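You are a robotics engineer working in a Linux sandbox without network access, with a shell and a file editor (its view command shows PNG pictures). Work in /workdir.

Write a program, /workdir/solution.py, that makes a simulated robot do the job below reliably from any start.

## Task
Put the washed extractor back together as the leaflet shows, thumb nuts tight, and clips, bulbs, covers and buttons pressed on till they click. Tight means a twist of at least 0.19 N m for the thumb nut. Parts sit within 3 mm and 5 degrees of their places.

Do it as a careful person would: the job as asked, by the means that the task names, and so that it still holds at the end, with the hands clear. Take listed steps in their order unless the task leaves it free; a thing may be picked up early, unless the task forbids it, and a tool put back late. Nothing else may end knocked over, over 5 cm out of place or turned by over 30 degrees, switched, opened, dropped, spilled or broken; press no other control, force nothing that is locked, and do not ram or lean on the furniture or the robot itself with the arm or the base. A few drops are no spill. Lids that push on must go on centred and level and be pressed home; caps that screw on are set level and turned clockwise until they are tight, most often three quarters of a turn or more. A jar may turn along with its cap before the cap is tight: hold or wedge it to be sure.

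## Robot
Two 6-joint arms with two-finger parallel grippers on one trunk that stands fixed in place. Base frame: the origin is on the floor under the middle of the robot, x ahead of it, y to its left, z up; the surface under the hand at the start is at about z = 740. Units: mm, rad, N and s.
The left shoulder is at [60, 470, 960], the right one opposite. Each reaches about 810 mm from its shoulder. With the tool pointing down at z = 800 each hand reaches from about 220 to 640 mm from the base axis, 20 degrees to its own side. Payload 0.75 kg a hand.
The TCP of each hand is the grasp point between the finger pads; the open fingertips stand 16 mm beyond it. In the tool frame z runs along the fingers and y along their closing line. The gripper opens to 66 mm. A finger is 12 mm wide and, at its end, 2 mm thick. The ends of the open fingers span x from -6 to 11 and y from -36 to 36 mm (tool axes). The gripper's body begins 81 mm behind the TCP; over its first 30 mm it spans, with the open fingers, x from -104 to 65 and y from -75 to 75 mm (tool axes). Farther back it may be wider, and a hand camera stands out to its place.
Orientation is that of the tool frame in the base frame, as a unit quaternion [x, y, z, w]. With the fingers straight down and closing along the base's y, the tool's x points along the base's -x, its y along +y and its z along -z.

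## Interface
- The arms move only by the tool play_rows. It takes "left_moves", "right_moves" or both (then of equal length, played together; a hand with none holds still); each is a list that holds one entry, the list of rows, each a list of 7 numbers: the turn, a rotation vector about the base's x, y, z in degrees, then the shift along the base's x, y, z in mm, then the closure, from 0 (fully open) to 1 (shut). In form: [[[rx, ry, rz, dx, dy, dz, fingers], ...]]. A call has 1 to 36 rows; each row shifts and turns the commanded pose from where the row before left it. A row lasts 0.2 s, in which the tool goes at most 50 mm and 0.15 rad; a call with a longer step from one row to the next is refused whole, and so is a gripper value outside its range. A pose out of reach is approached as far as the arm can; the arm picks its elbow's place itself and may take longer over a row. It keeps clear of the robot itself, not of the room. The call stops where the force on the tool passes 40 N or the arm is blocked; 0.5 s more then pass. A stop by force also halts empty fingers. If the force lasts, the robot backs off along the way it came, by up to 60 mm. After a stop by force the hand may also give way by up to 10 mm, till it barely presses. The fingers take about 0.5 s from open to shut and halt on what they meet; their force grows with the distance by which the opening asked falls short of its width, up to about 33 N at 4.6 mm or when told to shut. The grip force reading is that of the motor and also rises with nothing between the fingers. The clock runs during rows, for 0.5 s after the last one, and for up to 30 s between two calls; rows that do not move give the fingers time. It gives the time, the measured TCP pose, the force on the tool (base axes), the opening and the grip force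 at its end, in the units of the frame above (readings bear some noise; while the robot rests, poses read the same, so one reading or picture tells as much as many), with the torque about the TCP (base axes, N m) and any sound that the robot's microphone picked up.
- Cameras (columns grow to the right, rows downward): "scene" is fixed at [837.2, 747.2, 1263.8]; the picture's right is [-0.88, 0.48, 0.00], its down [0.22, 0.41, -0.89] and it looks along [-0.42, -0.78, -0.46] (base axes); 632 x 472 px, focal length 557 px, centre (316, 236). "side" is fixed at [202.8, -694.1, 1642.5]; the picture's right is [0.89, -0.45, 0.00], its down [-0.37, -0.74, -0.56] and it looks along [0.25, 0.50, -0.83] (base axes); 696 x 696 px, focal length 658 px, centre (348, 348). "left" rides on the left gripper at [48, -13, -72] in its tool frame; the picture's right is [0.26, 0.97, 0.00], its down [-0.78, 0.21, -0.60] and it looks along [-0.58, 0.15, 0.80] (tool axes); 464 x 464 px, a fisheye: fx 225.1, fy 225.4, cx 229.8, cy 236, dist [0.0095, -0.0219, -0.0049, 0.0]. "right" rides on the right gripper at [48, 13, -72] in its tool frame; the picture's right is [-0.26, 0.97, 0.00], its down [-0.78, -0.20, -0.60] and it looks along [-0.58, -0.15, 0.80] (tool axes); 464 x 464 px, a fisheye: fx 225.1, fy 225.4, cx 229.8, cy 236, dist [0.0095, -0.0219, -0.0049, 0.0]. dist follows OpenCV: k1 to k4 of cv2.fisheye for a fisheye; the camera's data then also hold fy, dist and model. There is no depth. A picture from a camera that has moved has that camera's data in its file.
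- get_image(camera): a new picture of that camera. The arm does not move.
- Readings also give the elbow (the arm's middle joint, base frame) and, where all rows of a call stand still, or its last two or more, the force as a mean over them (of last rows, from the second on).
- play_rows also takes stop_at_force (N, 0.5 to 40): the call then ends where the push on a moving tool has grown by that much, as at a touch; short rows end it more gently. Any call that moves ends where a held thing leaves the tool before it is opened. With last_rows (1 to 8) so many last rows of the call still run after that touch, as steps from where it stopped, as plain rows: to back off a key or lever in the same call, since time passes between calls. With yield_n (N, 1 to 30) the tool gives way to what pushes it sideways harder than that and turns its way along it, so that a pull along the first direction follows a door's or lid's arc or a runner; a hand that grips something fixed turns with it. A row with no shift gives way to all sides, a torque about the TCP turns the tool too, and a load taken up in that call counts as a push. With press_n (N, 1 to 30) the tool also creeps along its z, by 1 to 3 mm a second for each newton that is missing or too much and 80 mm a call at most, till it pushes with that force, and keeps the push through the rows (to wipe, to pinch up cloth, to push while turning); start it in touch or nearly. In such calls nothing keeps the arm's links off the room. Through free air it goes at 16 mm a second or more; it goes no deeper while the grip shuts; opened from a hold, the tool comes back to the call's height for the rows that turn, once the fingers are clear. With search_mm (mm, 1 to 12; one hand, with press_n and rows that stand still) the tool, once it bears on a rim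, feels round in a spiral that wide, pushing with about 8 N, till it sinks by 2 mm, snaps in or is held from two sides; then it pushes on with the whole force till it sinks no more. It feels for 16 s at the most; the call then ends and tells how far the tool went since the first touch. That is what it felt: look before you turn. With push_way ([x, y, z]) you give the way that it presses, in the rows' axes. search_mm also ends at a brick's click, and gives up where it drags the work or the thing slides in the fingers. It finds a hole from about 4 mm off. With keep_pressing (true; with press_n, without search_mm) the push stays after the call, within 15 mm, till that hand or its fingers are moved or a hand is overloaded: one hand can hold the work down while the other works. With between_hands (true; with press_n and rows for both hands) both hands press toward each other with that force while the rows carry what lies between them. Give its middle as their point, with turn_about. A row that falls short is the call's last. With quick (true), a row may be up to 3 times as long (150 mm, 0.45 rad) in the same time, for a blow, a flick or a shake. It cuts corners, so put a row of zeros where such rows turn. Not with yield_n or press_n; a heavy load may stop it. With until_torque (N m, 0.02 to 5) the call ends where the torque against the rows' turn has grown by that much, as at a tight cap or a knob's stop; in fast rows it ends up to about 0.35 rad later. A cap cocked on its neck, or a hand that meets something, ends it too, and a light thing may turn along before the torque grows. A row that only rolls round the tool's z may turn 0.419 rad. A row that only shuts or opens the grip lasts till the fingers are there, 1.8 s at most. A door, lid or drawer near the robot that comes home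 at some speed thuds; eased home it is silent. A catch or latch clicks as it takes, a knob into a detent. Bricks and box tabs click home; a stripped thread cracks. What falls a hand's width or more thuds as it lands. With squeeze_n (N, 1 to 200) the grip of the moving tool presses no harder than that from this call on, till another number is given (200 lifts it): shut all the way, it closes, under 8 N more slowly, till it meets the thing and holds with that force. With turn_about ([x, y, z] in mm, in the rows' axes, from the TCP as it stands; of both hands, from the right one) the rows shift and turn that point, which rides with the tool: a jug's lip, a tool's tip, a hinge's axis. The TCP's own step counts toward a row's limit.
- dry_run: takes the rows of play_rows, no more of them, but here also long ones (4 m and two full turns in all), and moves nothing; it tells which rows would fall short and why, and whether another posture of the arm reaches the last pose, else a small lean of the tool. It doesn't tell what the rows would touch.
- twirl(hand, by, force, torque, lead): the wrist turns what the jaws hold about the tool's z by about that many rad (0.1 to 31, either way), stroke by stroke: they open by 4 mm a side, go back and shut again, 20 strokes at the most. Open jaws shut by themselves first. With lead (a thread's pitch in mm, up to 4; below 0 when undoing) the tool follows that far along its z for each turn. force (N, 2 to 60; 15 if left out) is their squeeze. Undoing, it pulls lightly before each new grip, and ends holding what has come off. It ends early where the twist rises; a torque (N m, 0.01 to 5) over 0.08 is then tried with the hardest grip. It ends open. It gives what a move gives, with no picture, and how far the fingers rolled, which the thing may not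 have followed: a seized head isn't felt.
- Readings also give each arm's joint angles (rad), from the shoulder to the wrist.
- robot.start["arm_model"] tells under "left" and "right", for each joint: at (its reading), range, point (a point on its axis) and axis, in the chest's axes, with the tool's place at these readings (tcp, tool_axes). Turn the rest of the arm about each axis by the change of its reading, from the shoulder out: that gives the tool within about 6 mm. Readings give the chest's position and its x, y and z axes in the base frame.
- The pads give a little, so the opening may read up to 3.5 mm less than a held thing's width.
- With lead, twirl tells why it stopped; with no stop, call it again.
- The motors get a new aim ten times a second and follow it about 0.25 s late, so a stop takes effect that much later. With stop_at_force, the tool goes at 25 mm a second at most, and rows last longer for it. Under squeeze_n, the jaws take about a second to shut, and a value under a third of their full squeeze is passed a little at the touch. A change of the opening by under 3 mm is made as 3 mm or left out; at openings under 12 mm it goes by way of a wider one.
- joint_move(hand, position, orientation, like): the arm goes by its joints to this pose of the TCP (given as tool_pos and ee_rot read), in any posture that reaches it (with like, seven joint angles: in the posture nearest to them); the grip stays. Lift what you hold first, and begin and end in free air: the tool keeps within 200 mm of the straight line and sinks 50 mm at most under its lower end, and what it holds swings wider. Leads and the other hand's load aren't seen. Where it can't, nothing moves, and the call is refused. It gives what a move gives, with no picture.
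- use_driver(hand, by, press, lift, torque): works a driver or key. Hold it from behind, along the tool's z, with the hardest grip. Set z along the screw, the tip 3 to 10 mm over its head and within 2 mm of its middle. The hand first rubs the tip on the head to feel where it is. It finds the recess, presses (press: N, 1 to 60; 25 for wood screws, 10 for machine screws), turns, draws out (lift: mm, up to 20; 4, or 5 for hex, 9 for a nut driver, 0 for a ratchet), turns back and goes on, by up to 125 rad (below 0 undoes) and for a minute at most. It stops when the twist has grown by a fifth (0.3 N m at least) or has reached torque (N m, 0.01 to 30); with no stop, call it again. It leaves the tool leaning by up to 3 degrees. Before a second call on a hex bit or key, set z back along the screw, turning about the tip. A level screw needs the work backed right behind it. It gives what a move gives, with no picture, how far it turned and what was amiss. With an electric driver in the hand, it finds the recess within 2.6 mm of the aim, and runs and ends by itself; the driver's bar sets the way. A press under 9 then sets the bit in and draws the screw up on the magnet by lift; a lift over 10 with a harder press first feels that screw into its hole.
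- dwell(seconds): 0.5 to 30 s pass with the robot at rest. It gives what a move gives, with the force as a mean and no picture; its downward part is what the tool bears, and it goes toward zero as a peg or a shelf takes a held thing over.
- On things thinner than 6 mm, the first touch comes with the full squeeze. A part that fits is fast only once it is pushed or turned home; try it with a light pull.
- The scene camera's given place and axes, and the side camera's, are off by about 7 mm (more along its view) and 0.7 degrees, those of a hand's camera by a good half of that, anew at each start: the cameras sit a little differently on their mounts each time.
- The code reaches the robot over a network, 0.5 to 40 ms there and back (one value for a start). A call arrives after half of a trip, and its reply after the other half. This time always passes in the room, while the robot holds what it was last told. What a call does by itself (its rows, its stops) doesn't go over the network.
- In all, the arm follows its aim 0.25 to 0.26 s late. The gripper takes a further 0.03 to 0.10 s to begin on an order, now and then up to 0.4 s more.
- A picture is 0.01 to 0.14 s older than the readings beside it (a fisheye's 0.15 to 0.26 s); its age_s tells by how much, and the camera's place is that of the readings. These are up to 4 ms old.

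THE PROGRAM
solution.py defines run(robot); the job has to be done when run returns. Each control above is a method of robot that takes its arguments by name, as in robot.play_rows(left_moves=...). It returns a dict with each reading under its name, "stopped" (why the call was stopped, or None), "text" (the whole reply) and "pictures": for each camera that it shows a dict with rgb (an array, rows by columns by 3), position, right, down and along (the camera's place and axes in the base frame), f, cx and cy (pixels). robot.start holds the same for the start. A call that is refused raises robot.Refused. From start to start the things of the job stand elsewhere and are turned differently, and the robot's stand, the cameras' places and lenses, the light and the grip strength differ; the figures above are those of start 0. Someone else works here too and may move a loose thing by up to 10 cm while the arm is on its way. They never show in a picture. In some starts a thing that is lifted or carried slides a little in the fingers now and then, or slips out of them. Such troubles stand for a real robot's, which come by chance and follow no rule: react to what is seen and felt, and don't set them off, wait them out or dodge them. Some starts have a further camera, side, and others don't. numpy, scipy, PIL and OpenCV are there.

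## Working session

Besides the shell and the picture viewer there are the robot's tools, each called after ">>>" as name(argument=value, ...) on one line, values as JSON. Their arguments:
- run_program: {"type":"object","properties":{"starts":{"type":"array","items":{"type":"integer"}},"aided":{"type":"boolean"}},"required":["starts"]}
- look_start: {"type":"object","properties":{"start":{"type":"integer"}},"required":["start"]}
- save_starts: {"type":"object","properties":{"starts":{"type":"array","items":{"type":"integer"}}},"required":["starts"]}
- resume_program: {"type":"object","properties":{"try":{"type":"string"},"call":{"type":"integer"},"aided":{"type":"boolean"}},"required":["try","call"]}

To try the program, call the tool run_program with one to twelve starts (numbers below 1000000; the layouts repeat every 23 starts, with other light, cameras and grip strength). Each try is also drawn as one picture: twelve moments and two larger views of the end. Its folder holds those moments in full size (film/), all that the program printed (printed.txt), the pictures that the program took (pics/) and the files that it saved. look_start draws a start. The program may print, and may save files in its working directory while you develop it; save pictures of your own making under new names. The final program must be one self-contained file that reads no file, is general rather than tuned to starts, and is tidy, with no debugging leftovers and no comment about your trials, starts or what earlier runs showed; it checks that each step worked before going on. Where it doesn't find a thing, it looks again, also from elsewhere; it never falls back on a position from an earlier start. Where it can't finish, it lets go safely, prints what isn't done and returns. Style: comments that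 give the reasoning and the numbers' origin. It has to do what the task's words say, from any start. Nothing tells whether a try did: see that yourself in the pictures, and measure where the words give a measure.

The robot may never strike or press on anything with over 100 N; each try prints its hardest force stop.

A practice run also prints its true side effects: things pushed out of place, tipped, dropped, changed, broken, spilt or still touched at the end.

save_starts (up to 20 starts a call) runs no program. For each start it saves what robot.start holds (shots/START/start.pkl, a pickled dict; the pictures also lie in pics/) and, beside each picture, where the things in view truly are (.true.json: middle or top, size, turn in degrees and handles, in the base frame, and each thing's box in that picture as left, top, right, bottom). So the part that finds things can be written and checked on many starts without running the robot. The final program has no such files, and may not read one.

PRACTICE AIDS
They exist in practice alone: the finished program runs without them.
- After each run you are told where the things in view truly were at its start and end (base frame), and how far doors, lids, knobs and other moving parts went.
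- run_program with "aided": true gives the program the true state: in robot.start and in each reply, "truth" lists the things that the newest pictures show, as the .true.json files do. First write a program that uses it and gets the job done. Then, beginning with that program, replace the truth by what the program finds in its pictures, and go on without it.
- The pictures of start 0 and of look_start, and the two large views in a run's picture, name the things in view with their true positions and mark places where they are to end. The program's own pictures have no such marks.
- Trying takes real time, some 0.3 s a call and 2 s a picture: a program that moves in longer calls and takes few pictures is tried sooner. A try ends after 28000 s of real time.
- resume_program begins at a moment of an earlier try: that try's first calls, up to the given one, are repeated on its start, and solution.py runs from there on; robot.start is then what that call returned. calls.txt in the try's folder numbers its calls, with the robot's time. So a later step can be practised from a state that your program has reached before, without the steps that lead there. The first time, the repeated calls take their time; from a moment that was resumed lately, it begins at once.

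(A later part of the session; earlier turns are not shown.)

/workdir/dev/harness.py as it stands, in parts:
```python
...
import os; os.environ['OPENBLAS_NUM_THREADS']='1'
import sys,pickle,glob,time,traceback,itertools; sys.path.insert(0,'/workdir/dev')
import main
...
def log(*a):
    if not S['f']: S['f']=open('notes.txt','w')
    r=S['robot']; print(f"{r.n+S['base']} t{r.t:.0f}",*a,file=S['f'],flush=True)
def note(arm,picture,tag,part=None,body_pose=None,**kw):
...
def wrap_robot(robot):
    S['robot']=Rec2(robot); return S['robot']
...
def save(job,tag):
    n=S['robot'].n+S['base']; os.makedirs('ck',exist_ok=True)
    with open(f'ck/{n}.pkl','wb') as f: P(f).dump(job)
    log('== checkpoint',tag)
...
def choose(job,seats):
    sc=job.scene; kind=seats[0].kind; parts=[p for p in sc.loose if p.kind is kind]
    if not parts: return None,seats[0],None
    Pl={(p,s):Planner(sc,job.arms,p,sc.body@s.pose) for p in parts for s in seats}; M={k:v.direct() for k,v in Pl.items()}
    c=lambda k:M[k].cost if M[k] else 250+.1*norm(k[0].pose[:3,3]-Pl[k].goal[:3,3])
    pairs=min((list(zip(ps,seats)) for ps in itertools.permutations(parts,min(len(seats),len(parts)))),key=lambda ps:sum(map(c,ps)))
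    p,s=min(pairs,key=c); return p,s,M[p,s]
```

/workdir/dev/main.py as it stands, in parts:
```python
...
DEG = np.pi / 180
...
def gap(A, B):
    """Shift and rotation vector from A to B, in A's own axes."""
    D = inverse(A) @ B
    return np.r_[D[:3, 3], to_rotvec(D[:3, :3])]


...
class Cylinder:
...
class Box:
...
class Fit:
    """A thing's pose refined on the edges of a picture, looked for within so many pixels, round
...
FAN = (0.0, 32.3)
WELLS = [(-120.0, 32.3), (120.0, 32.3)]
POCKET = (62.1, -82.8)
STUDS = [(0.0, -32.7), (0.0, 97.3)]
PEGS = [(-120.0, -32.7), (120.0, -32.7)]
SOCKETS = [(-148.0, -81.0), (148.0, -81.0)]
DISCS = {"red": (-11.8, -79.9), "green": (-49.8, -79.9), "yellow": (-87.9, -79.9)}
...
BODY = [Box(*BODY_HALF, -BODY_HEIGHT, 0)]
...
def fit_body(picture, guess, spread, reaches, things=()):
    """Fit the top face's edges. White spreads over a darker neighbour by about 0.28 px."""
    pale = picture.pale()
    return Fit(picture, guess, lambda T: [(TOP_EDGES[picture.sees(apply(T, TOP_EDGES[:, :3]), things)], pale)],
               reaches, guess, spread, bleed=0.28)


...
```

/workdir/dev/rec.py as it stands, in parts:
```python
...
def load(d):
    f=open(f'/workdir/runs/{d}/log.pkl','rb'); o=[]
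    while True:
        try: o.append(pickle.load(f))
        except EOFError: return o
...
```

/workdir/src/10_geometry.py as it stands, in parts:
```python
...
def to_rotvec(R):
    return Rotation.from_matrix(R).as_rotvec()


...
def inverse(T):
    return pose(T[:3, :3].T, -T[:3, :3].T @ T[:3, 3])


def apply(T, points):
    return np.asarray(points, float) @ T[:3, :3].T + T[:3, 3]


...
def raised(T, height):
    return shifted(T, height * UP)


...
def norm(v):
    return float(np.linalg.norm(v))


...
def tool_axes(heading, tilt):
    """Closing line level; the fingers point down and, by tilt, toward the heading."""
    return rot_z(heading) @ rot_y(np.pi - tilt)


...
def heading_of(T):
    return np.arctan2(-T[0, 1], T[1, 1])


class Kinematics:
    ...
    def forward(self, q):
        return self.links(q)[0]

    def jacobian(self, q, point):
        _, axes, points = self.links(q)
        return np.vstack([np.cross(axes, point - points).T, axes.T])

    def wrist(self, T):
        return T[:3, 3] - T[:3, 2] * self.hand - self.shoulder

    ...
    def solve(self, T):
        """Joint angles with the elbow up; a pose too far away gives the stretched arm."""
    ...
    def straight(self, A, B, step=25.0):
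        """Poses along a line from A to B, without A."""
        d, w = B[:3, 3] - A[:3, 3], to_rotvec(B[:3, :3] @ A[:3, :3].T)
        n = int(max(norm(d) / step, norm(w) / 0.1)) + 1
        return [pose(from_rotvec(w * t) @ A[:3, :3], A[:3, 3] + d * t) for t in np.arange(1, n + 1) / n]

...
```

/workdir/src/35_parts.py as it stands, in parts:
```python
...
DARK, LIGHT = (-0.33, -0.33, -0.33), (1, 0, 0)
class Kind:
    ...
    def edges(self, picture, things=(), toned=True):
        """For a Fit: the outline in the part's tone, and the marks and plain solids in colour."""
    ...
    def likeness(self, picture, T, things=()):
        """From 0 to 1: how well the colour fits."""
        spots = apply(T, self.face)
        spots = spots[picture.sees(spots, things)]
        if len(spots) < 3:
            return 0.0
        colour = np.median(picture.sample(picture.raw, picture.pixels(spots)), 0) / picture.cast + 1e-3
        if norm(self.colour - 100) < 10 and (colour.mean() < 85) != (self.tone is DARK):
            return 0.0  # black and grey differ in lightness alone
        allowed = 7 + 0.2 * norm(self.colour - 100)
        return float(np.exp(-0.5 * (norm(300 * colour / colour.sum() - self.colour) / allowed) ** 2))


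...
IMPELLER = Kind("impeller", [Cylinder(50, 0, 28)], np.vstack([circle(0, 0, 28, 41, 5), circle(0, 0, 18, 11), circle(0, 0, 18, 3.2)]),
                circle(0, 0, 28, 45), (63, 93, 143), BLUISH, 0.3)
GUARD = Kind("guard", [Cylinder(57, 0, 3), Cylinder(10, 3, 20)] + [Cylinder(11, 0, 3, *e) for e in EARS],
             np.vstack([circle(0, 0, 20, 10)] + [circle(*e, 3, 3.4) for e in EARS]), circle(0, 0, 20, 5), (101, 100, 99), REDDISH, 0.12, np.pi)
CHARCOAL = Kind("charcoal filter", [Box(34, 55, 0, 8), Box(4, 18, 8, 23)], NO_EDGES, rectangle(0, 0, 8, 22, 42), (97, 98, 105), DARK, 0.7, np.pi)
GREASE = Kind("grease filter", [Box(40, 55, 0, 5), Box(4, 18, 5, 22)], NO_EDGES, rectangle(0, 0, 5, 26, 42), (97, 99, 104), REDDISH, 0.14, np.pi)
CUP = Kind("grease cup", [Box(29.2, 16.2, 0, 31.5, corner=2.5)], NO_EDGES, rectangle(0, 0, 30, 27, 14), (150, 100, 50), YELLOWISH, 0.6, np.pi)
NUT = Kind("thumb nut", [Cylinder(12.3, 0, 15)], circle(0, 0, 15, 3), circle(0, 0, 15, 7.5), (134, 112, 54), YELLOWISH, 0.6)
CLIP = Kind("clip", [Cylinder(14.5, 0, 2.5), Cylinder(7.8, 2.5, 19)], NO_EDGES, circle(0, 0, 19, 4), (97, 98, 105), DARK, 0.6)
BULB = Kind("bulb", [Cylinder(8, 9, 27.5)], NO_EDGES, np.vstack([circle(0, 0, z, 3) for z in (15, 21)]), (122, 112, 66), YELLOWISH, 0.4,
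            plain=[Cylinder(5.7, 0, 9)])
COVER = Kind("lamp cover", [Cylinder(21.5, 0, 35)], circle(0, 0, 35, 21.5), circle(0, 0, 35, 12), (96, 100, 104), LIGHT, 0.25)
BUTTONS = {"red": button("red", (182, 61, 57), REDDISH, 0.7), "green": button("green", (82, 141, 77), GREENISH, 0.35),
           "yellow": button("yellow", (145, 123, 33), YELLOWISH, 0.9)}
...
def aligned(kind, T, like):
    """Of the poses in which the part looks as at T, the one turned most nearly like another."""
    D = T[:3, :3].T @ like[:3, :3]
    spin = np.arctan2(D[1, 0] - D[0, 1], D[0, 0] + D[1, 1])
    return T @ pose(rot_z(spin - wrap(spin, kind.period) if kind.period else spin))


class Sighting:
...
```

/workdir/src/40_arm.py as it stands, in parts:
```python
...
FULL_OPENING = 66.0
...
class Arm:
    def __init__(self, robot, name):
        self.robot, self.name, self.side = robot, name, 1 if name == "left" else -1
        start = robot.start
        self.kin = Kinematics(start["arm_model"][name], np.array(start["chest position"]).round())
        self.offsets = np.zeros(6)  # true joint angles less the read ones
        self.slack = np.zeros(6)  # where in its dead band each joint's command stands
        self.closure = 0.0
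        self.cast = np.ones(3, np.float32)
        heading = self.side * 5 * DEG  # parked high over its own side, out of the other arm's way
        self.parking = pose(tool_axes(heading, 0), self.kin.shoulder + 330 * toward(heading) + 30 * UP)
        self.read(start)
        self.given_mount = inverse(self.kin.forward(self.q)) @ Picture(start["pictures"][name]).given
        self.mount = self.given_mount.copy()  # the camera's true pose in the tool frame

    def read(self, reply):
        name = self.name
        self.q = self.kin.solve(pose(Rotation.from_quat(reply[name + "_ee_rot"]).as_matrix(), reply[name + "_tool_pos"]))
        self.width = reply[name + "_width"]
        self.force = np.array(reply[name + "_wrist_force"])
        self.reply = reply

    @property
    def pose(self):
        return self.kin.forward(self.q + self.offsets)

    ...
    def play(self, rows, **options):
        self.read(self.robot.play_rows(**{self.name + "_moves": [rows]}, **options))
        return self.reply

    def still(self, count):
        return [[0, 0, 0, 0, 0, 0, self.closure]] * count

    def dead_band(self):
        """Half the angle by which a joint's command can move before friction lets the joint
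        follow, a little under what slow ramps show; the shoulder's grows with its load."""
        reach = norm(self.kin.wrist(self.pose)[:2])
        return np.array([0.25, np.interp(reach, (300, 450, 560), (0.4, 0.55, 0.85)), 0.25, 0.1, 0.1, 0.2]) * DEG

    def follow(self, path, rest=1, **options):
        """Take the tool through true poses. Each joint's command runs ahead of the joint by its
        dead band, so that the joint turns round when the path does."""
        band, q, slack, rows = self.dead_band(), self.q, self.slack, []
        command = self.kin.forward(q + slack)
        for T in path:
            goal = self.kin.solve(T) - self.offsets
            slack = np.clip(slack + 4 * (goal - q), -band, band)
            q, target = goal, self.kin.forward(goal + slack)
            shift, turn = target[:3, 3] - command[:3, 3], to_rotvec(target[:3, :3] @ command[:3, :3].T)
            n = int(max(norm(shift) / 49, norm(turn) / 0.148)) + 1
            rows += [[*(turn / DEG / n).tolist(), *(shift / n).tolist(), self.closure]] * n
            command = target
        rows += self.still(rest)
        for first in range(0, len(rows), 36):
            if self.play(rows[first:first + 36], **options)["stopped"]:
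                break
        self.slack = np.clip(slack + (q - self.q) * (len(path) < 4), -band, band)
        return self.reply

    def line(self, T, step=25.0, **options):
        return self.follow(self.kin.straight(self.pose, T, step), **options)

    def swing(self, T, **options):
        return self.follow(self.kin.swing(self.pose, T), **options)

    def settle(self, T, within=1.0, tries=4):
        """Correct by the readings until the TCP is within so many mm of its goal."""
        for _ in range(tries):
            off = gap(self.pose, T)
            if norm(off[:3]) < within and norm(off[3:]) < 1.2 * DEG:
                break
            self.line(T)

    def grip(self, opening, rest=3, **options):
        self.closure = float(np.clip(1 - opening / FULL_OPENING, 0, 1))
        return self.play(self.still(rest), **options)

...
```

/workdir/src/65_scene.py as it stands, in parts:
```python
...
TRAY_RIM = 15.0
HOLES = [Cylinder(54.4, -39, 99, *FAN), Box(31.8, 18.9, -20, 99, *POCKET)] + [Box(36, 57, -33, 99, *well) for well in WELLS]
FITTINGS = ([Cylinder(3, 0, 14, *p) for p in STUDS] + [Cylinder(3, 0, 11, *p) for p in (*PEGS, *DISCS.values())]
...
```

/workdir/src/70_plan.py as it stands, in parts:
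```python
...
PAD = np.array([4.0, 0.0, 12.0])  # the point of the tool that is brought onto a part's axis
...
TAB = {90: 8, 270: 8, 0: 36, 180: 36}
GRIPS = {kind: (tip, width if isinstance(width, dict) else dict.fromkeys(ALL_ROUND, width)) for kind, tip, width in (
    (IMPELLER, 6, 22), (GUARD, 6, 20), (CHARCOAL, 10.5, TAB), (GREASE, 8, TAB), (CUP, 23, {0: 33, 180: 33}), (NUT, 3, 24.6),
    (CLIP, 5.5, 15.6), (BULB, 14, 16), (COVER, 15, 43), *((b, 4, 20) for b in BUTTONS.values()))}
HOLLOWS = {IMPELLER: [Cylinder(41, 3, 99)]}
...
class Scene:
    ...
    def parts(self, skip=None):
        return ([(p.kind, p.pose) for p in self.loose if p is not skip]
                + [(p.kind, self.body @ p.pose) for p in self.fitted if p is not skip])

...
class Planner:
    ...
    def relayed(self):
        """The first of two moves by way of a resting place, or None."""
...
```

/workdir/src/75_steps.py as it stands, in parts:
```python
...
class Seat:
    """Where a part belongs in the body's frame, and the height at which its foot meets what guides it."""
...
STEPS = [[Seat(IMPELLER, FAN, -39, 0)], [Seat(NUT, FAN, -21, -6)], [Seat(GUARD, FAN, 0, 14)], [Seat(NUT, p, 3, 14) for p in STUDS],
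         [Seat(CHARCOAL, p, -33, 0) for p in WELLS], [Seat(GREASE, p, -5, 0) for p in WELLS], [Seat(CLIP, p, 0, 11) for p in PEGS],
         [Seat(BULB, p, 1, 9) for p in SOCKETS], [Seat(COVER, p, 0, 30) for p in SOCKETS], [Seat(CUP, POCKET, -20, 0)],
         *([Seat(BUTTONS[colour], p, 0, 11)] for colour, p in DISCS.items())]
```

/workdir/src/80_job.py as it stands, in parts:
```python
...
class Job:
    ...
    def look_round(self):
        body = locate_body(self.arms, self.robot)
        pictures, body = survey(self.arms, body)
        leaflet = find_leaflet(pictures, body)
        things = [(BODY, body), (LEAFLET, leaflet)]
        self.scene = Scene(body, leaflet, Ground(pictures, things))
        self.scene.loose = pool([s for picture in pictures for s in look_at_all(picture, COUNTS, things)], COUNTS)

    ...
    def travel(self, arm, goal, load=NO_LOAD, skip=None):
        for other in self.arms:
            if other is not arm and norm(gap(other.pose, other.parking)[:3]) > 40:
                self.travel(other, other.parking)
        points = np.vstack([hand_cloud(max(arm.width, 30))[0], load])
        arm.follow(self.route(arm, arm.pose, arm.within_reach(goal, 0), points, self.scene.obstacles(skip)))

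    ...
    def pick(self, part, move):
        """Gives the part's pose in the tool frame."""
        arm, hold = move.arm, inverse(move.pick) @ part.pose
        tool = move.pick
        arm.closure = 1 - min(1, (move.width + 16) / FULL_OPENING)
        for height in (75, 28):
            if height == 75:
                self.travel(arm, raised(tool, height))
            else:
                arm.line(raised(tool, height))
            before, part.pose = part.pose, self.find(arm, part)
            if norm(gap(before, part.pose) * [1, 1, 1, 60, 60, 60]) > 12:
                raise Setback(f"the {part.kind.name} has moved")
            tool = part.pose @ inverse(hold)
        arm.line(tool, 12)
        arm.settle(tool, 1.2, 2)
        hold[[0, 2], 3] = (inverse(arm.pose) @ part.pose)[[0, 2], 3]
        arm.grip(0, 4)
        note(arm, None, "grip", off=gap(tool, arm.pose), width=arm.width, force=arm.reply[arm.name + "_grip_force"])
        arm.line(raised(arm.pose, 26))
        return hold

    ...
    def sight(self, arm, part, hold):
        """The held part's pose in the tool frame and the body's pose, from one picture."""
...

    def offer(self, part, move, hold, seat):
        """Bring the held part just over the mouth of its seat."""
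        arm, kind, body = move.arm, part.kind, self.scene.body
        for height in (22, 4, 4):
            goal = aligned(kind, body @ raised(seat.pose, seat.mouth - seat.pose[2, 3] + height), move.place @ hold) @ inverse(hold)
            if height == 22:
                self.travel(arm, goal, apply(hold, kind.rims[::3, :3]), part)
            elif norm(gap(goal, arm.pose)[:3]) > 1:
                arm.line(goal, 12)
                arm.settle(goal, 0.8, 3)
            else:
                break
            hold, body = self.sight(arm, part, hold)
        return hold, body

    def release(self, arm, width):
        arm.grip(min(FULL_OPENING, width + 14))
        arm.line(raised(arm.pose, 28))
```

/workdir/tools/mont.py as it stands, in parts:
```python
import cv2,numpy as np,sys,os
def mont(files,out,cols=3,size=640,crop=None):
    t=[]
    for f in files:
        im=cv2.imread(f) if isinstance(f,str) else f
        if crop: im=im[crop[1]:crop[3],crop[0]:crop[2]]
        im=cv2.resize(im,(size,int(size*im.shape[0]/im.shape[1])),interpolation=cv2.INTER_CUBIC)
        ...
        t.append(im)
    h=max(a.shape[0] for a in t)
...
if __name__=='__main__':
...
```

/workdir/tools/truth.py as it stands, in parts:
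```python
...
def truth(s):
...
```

View /workdir/v/m1.png

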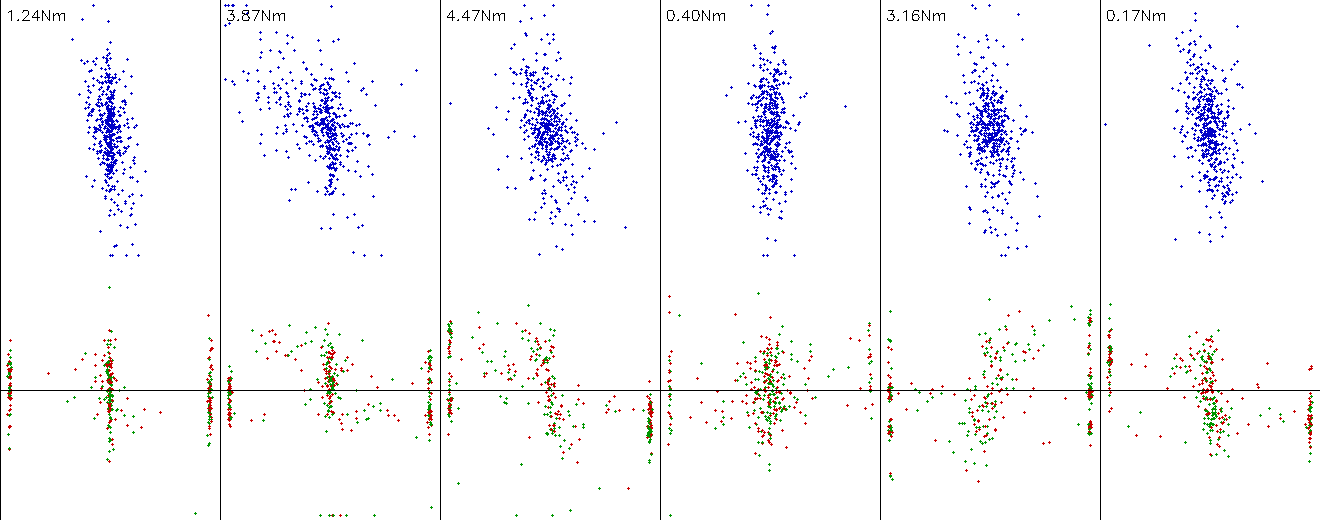

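```bash
cd /workdir
grep -e ' find ' -e setback runs/008_start4/notes.txt | sed -n 3,20p | cut -c1-100; cd runs/008_start4; python3 ../../tools/mont.py ../../v/m1.png 4 380 o/0086* o/0088* o/0151* ../008_start1/o/0150*
```

```text
86 t146 l find thumb nut merit=0.98 moved=[0.3 0.2 -0.4 0.1 -0.0 0.0]
88 t148 l find thumb nut merit=0.82 moved=[-41.6 46.9 0.0 0.0 0.0 0.0]
88 t148 setback the thumb nut has moved
90 t151 l find thumb nut merit=0.88 moved=[-19.9 23.7 0.1 0.0 -0.0 -0.0]
90 t151 setback the thumb nut has moved
92 t153 l find thumb nut merit=0.95 moved=[-0.3 0.1 -0.7 0.1 -0.1 -0.0]
94 t154 l find thumb nut merit=0.88 moved=[0.3 -0.3 0.6 0.0 -0.1 -0.0]
151 t255 r find guard merit=0.00 moved=[0.2 -0.2 0.2 -0.1 0.0 0.1]
151 t255 setback the guard isn't where it was
153 t257 r find guard merit=0.90 moved=[0.5 -0.1 0.1 -0.1 -0.0 0.1]
155 t258 r find guard merit=0.00 moved=[-0.2 0.4 -0.0 -0.1 0.0 0.0]
155 t258 setback the guard isn't where it was
157 t260 r find guard merit=0.90 moved=[-0.2 0.4 -0.2 -0.1 -0.0 0.0]
159 t261 r find guard merit=0.00 moved=[-0.0 -0.2 0.6 -0.1 0.0 -0.0]
159 t261 setback the guard isn't where it was
161 t263 r find guard merit=0.00 moved=[0.0 -0.3 0.1 -0.1 0.0 -0.1]
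161 t263 setback the guard isn't where it was
163 t267 r find thumb nut merit=0.93 moved=[1.7 -0.3 -1.3 0.0 -0.1 0.0]
```

View /workdir/v/m1.png

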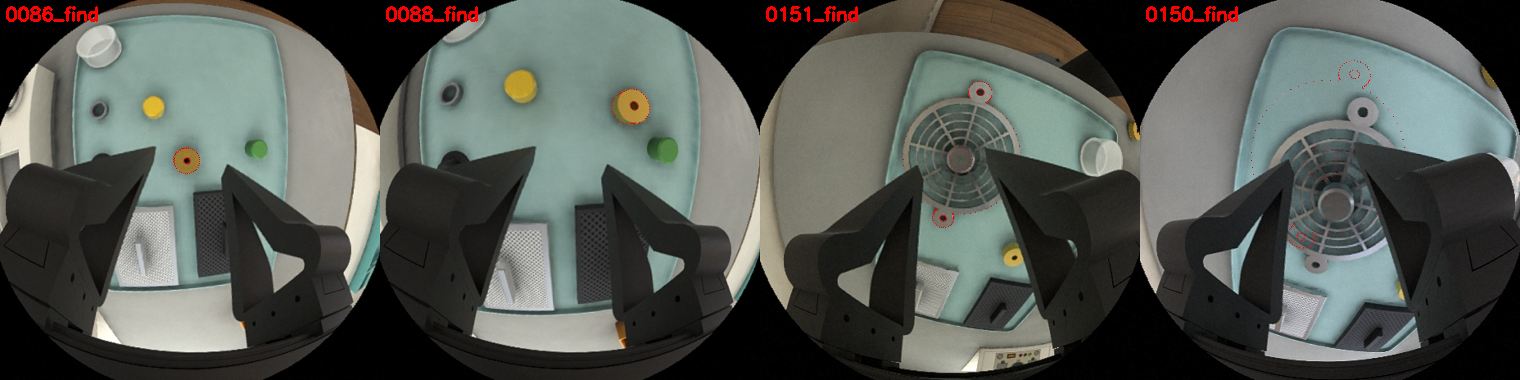

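```bash
cd /workdir; python3 - <<'E'
s=open('src/35_parts.py').read()
s=s.replace('''        if norm(self.colour - 100) < 10 and (colour.mean() < 85) != (self.tone is DARK):
''','''        if norm(self.colour - 100) < 10 and (colour.mean() > 90 if self.tone is DARK else colour.mean() < 50):
''')
open('src/35_parts.py','w').write(s)

s=open('src/40_arm.py').read()
a=s.index('    def dead_band(self):'); b=s.index('    def grip(self')
s=s[:a]+'''    def dead_band(self):
        """Half the angle by which a joint's command can move before friction lets the joint
        follow, as slow ramps show it; the shoulder's grows with its load."""
        reach = norm(self.kin.wrist(self.pose)[:2])
        return np.array([0.25, np.interp(reach, (300, 560), (0.55, 0.85)), 0.25, 0.06, 0.06, 0.2]) * DEG

    def drive(self, goals, rest=1, **options):
        """Take the arm through true joint angles. Each joint's command runs ahead of the joint by
        its dead band, so that the joint turns round when the path does; that of a joint which
        is to stay goes to the middle of the band, where small errors don't move it."""
        band, start, q, slack, rows = self.dead_band(), self.q, self.q, self.slack, []
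        command = self.kin.forward(q + slack)
        for goal in np.array(goals) - self.offsets:
            slack = np.where(np.abs(goal - q) > 0.05 * DEG, np.sign(goal - q) * np.maximum(band, slack * np.sign(goal - q)), 0.6 * slack)
            q, target = goal, self.kin.forward(goal + slack)
            shift, turn = target[:3, 3] - command[:3, 3], to_rotvec(target[:3, :3] @ command[:3, :3].T)
            n = int(max(norm(shift) / 49, norm(turn) / 0.148)) + 1
            rows += [[*(turn / DEG / n).tolist(), *(shift / n).tolist(), self.closure]] * n
            command = target
        rows += self.still(rest)
        for first in range(0, len(rows), 36):
            if self.play(rows[first:first + 36], **options)["stopped"]:
                self.slack = np.zeros(6)  # after a stop the command is the measured pose
                return
        stuck = np.abs(self.q - start) < 0.12 * DEG
        self.slack = np.where(stuck, np.clip(slack + q - self.q, -2 * band, 2 * band), np.clip(slack, -band, band))

    def follow(self, path, **options):
        self.drive([self.kin.solve(T) for T in path], **options)

    def line(self, T, step=25.0, **options):
        self.follow(self.kin.straight(self.pose, T, step), **options)

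    def swing(self, T, **options):
        self.follow(self.kin.swing(self.pose, T), **options)

    def steer(self, T, point, **options):
        """A short move that brings a point of the tool to where it would be at T. The waist and
        the shoulder stick most, so the wrist takes up small errors by leaning a little."""
        now = self.pose
        rise = (apply(T, point) - apply(now, point))[2]
        base = raised(now, rise) if abs(rise) > 1.5 else now
        error = np.r_[apply(T, point) - apply(base, point), to_rotvec(T[:3, :3] @ base[:3, :3].T)]
        if norm(error[:3]) > 4 or norm(error[3:]) > 2 * DEG:
            return self.line(T, 12, **options)
        q = self.kin.solve(base)
        weights = 1 / np.array([0.25, 0.25, 0.7, 1.2 * DEG, 1.2 * DEG, 0.5 * DEG])
        ease = np.array([0.15, 0.3 if abs(rise) > 3 else 0.1, 0.5, 2, 2, 1]) * DEG
        A = weights[:, None] * self.kin.jacobian(q, apply(base, point)) * ease
        step = ease * np.linalg.solve(A.T @ A + np.eye(6), A.T @ (weights * error))
        self.drive(np.linspace(self.q + self.offsets, q + step, int(abs(rise) / 10) + 2)[1:], **options)

    def settle(self, T, point, within=1.0, tries=4):
        """Correct by the readings until the point is within so many mm sideways, twice that in height."""
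        for _ in range(tries):
            if norm((apply(T, point) - apply(self.pose, point)) * [1, 1, 0.5]) < within and norm(gap(self.pose, T)[3:]) < 1.5 * DEG:
                break
            self.steer(T, point)

'''+s[b:]
s=s.replace('''        self.reply = reply
''','''        self.reply = reply
        self.sounds += "".join(text for text in reply["text"].splitlines() if text.startswith("heard"))
''').replace("        self.closure = 0.0\n","        self.closure, self.sounds = 0.0, \"\"\n")
s=s.replace('''    def grip(self, opening''','''    def press(self, force, search=0.0):
        """Push straight down with so many N, feeling round for a hole within so many mm."""
        self.play(self.still(5 if search else 12), press_n=force, push_way=[0, 0, -1], **({"search_mm": search} if search else {}))
        self.slack = np.zeros(6)

    def grip(self, opening''')
open('src/40_arm.py','w').write(s)

s=open('src/70_plan.py').read()
s=s.replace("(NUT, 3, 24.6)","(NUT, 4, 24.6)").replace("(CLIP, 5.5, 15.6)","(CLIP, 8, 15.6)").replace("(b, 4, 20)","(b, 7, 20)").replace("(CUP, 23,","(CUP, 22,").replace("(IMPELLER, 6, 22), (GUARD, 6, 20), (CHARCOAL, 10.5, TAB), (GREASE, 8, TAB)","(IMPELLER, 7, 22), (GUARD, 8, 22), (CHARCOAL, 12, TAB), (GREASE, 10, TAB)")
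open('src/70_plan.py','w').write(s)

s=open('src/75_steps.py').read()
a=s.index('STEPS =')
s=s[:a]+'''STEPS = [[Seat(IMPELLER, FAN, -36, 0)], [Seat(NUT, FAN, -18, -6)], [Seat(GUARD, FAN, 0, 14)], [Seat(NUT, p, 3, 14) for p in STUDS],
         [Seat(CHARCOAL, p, -32.5, 0) for p in WELLS], [Seat(GREASE, p, -7, 0) for p in WELLS], [Seat(CLIP, p, 0, 11) for p in PEGS],
         [Seat(BULB, p, 0, 9) for p in SOCKETS], [Seat(COVER, p, 0, 6) for p in SOCKETS], [Seat(CUP, POCKET, -18, 0)],
         *([Seat(BUTTONS[colour], p, 0, 11)] for colour, p in DISCS.items())]


'''
open('src/75_steps.py','w').write(s)
s=open('src/65_scene.py').read()
s=s.replace("Box(31.8, 18.9, -20, 99","Box(31.8, 18.9, -18, 99").replace("Cylinder(54.4, -39, 99","Cylinder(54.4, -36, 99")
open('src/65_scene.py','w').write(s)

s=open('src/80_job.py').read()
s=s.replace('''        arm.line(tool, 12)
        arm.settle(tool, 1.2, 2)
''','''        arm.steer(tool, PAD)
        arm.settle(tool, PAD, 1.0, 3)
''').replace('''                arm.line(raised(tool, height))
''','''                arm.line(raised(tool, height))
                arm.settle(raised(tool, height), PAD, 3.0, 1)
''').replace("        arm.grip(0, 4)\n","        arm.grip(0, 4, squeeze_n=15 if part.kind is BULB else 200)\n")
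a=s.index('    def offer(')
s=s[:a]+'''    def release(self, arm, width):
        arm.grip(min(FULL_OPENING, width + 14))
        arm.line(raised(arm.pose, 28))


class Fitting:
    """A held part on its way into its seat."""

    def __init__(self, job, part, move, hold, seat):
        self.job, self.part, self.move, self.hold, self.seat = job, part, move, hold, seat
        self.arm, self.kind, self.body = move.arm, part.kind, job.scene.body

    def tool_at(self, z):
        goal = self.body @ raised(self.seat.pose, z - self.seat.pose[2, 3])
        return aligned(self.kind, goal, self.move.place @ self.hold) @ inverse(self.hold)

    def place(self):
        """The foot's offset from the seat's axis and its height over the top face, by the readings."""
        return (inverse(self.body) @ self.arm.pose @ self.hold)[:3, 3] - self.seat.pose[:3, 3] * [1, 1, 0]

    def look(self):
        self.hold, self.body = self.job.sight(self.arm, self.part, self.hold)

    def offer(self):
        """Bring the part just over the mouth of its seat."""
        arm, mouth = self.arm, self.seat.mouth
        self.job.travel(arm, self.tool_at(mouth + 30), apply(self.hold, self.kind.rims[::3, :3]), self.part)
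        self.look()
        for height in (13, 4):
            arm.steer(self.tool_at(mouth + height), self.hold[:3, 3])
            if height == 13:
                arm.settle(self.tool_at(mouth + height), self.hold[:3, 3], 2.0, 2)
                self.look()
        arm.settle(self.tool_at(mouth + 3), self.hold[:3, 3], 0.8, 4)

    def lower(self, depth):
        """Go down step by step, steering; gives the height at which the part stops."""
        z = self.place()[2]
        while z > depth + 1.5:
            before = z
            self.arm.steer(self.tool_at(max(z - 8, depth - 2)), self.hold[:3, 3])
            z = self.place()[2]
            note(self.arm, None, "lower", at=self.place())
            if z > before - 1.5:
                break
        return z


'''
open('src/80_job.py','w').write(s)
E
cat > solution.py <<'E'
import sys; sys.path.insert(0,'/workdir/dev')
from harness import *
def where(f,tag):
    arm=f.arm; P=arm.pose@f.hold; G=aligned(f.kind,f.body@f.seat.pose,P); g=gap(G,P); g[2]+=f.seat.pose[2,3]
    note(arm,None,tag,at=g,w=arm.width,Fz=arm.force[2])
def seen(job,arm,seat,part,z0=None):
    pic=arm.look(); sc=job.scene; k=seat.kind; T=raised(seat.pose,z0-seat.pose[2,3]) if z0 else seat.pose
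    b=fit_body(pic,sc.body,[3]*3+[.4*DEG]*3,(7,4,3,2,2),[(k.solids,sc.body@T)]+[(q.solids,P) for q,P in sc.parts(part)]).pose
    f=Fit(pic,b@T,k.edges(pic,[(BODY,b)] if seat.pose[2,3]>=0 else [],k not in(COVER,GUARD,GREASE)),(10,6,4,3,2),b@T,[.5,.5,5,.01,.01,.02]); at=(inverse(b)@f.pose)[:3,3]-seat.pose[:3,3]*[1,1,0]
    note(arm,pic,'after',(k,f.pose),b,at=at,sup=f.support); return at[2],b
def run(robot):
    robot=wrap_robot(robot); job=Job(robot); job.look_round(); sc=job.scene
    log(len(sc.loose),[(p.kind.name,p.pose[:2,3].round().tolist(),round(float(p.merit),2)) for p in sc.loose if p.merit<.6]); save(job,'survey')
    for step in STEPS:
        seats=list(step); tries=0
        while seats:
            p,s,m=choose(job,seats); relay=False
            if p and not m: m=Planner(sc,job.arms,p,sc.body@s.pose).relayed(); relay=True
            if not m or tries>4: log('skip',s.kind.name); seats.remove(s); continue
            arm=m.arm; log('MOVE',s.kind.name,arm.name,round(np.arcsin(-m.pick[2,0])/DEG),round(np.arcsin(-m.place[2,0])/DEG),round(m.cost),'RELAY'*relay)
            try: hold=job.pick(p,m)
            except Setback as e: log('setback',e); tries+=1; continue
            if relay:
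                tries+=1; T=aligned(p.kind,m.goal,m.place@hold)@inverse(hold)
                job.travel(arm,raised(T,25),apply(hold,p.kind.rims[::3,:3]),p); arm.steer(raised(T,8),PAD); arm.steer(raised(T,-1),PAD); arm.settle(raised(T,-1),PAD,1.5,1)
                note(arm,None,'rest',off=gap(T,arm.pose)); p.pose=m.goal; job.release(arm,m.width); continue
            f=Fitting(job,p,m,hold,s); f.offer(); where(f,'offered'); save(f,'offered'); arm.sounds=''
            snap=s.kind in(CLIP,BULB,COVER,*BUTTONS.values()); zs=s.pose[2,3]
            z=f.lower(s.mouth-6 if s.kind is NUT else zs)
            if z>max(s.mouth-3.5,zs+2.5) or (not snap and s.kind is not NUT and z>zs+2.5):
                arm.press(8,3); where(f,'searched')
            if snap and 'snap' not in arm.sounds: arm.press(25); where(f,'pressed')
            if s.kind is NUT:
                arm.press(6); where(f,'pressed'); T=arm.pose; save(f,'nut on')
                if T[2,2]<-.99:
                    for k in range(9):
                        r=robot.twirl(hand=arm.name,by=6.28,force=20,lead=1.0); arm.read(r); arm.closure=1-arm.width/66; where(f,'twirled'); seen(job,arm,s,p,s.mouth-6)
            arm.play(arm.still(1),press_n=1,push_way=[0,0,-1])
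            job.release(arm,m.width); z,b=seen(job,arm,s,p,s.mouth-6 if s.kind is NUT else None)
            if snap and 'snap' not in arm.sounds:
                R=arm.pose[:3,:3] if s.kind is not BULB else tool_axes(heading_of(arm.pose),0)
                tip=np.array([4+5*np.clip(-3*R[2,0],-1,1),0,16]); top=apply(b@s.pose,(0,0,s.kind.height+z-zs)); T=pose(R,top-R@tip)
                arm.closure=1.0; job.travel(arm,raised(T,25)); arm.steer(raised(T,8),tip); arm.settle(raised(T,4),tip,1); arm.steer(raised(T,-3),tip); arm.press(28); note(arm,None,'pushed',off=gap(T,arm.pose),Fz=arm.force[2])
                arm.line(raised(arm.pose,35)); arm.grip(50); seen(job,arm,s,p)
            sc.loose.remove(p); sc.fitted.append(Sighting(s.kind,s.pose,1)); seats.remove(s); save(job,s.kind.name)
    for a in job.arms: job.travel(a,a.parking)
E
tools/build.sh; python3 dev/plan.py 0 7
```

```text
0 [ 485. -143.] 16s impel l0:69>[310, 0](7s)r0:36 | thumb r-0/0:24 | guard r0:33 | thumb r-10:61 | thumb l48:142 | charc r0:34 | charc l0:140>[300, -10](3s)r-28:104 | greas r-0/0:28 | greas l44:160 | clip r0:27 | clip l-20:71 | bulb l-25/65:122 | bulb r25/-65:125 | lamp  r-0/0:22 | lamp  l-0/0:38 | greas l0:52>[300, -10](1s)r0:29 | red b r-0/0:21 | green r0:21 | yello l15:63
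7 [ 502. -195.] 27s impel l-20:117>[270, -140](5s)r0:33 | thumb r0:21 | guard r-0/0:29 | thumb r-0/0:24 | thumb l-0/0:74>[340, -10](4s)r8:53 | charc r-0/0:34 | charc l0:126>[310, -20](3s)r15:80 | greas r0:28 | greas l27:159>[270, -140](3s)r-10:72 | clip r-0/0:24 | clip r-0/0:33 | bulb r0:141>[406, -430](1s)r-25/65:120 | bulb l38:240>[372, 117](2s)r35/-55:122 | lamp  r-0/0:21 | lamp  r15:53 | greas l0:52>[280, -20](0s)r0:29 | red b l-0/0:42>[340, -10](3s)r0:21 | green l44:128 | yello r32:94
```

>>> run_program(starts=[0,3], aided=true)

```text
start 0: the program ran to its end; ended at 1033 s after 624 calls; force stops 0; side effects: none; picture: runs/009_start0/film.png
truly, at the start (base frame, mm): countertop extractor middle [480.0, -145.0, 773.0], turned -91.0 degrees; fan impeller middle [352.0, 250.0, 758.0], turned -90.0 degrees; fan guard middle [387.0, -522.0, 754.0], turned -90.0 degrees; charcoal filter middle [570.0, 250.0, 755.0], turned -90.0 degrees; grease filter middle [570.0, 135.0, 755.0], turned -90.0 degrees; charcoal filter middle [570.0, -410.0, 755.0], turned -90.0 degrees; grease filter middle [570.0, -525.0, 755.0], turned -90.0 degrees; grease cup middle [462.0, 260.0, 760.0], turned -90.0 degrees; thumb nut middle [470.0, 160.0, 751.0], turned -90.0 degrees; thumb nut middle [470.0, -435.0, 751.0], turned -90.0 degrees; thumb nut middle [390.0, -427.0, 751.0], turned -140.0 degrees; filter clip middle [378.0, 376.0, 749.0], turned 174.0 degrees; plug-in bulb middle [516.0, 370.0, 748.0], turned 169.0 degrees; lamp cover middle [349.0, 96.0, 761.0], turned 105.0 degrees; filter clip middle [268.0, -407.0, 749.0], turned 112.0 degrees; plug-in bulb middle [286.0, -337.0, 748.0], turned -28.0 degrees
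truly, at the end (base frame, mm): countertop extractor middle [480.0, -145.0, 773.0], turned -91.0 degrees; fan impeller middle [512.0, -146.0, 770.0], turned -135.0 degrees; fan guard middle [511.0, -146.0, 803.0], turned -91.0 degrees; charcoal filter middle [515.0, -25.0, 771.0], turned -91.0 degrees; grease filter middle [513.0, -25.0, 796.0], turned -91.0 degrees; charcoal filter middle [512.0, -266.0, 771.0], turned -91.0 degrees; grease filter middle [511.0, -265.0, 796.0], turned -91.0 degrees; grease cup middle [398.0, -204.0, 790.0], turned -91.0 degrees; thumb nut middle [447.0, -115.0, 805.0], turned -154.0 degrees; thumb nut middle [512.0, -146.0, 786.0], turned -3.0 degrees; thumb nut middle [577.0, -147.0, 809.0], turned 15.0 degrees; filter clip middle [449.0, -25.0, 802.0], turned -23.0 degrees; plug-in bulb middle [399.0, 4.0, 808.0], turned -174.0 degrees; lamp cover middle [399.0, 4.0, 810.0], turned 134.0 degrees; filter clip middle [445.0, -265.0, 802.0], turned 127.0 degrees; plug-in bulb middle [189.0, -124.0, 54.0], turned -47.0 degrees

start 3: the program ran to its end; ended at 1082 s after 584 calls; force stops 1, the hardest at 40 N; side effects: none; picture: runs/009_start3/film.png
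truly, at the start (base frame, mm): countertop extractor middle [465.0, -79.0, 773.0], turned -90.0 degrees; fan impeller middle [352.0, 300.0, 758.0], turned -90.0 degrees; fan guard middle [387.0, -457.0, 754.0], turned -90.0 degrees; charcoal filter middle [570.0, 300.0, 755.0], turned -90.0 degrees; grease filter middle [570.0, 185.0, 755.0], turned -90.0 degrees; charcoal filter middle [569.0, -344.0, 755.0], turned -90.0 degrees; grease filter middle [570.0, -459.0, 755.0], turned -90.0 degrees; grease cup middle [462.0, 310.0, 760.0], turned -90.0 degrees; thumb nut middle [470.0, 210.0, 751.0], turned -90.0 degrees; thumb nut middle [470.0, -369.0, 751.0], turned -90.0 degrees; thumb nut middle [314.0, -375.0, 751.0], turned -90.0 degrees; filter clip middle [470.0, 152.0, 753.0], turned -90.0 degrees; plug-in bulb middle [680.0, 366.0, 748.0], turned 22.0 degrees; lamp cover middle [474.0, 404.0, 757.0], turned 99.0 degrees; filter clip middle [294.0, -182.0, 749.0], turned 146.0 degrees; plug-in bulb middle [263.0, -395.0, 748.0], turned 96.0 degrees
truly, at the end (base frame, mm): countertop extractor middle [465.0, -80.0, 773.0], turned -90.0 degrees; fan impeller middle [496.0, -80.0, 770.0], turned -171.0 degrees; fan guard middle [496.0, -79.0, 805.0], turned 91.0 degrees; charcoal filter middle [496.0, 41.0, 771.0], turned -90.0 degrees; grease filter middle [497.0, 40.0, 796.0], turned -90.0 degrees; charcoal filter middle [498.0, -200.0, 771.0], turned -90.0 degrees; grease filter middle [497.0, -199.0, 796.0], turned -90.0 degrees; grease cup middle [382.0, -144.0, 790.0], turned 90.0 degrees; thumb nut middle [432.0, -80.0, 809.0], turned 75.0 degrees; thumb nut middle [497.0, -80.0, 787.0], turned -144.0 degrees; thumb nut middle [561.0, -80.0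, 809.0], turned 114.0 degrees; filter clip middle [431.0, 40.0, 802.0], turned -90.0 degrees; plug-in bulb middle [381.0, 68.0, 808.0], turned 37.0 degrees; lamp cover middle [381.0, 68.0, 810.0], turned 67.0 degrees; filter clip middle [432.0, -200.0, 802.0], turned 132.0 degrees; plug-in bulb middle [382.0, -228.0, 808.0], turned -44.0 degrees
```

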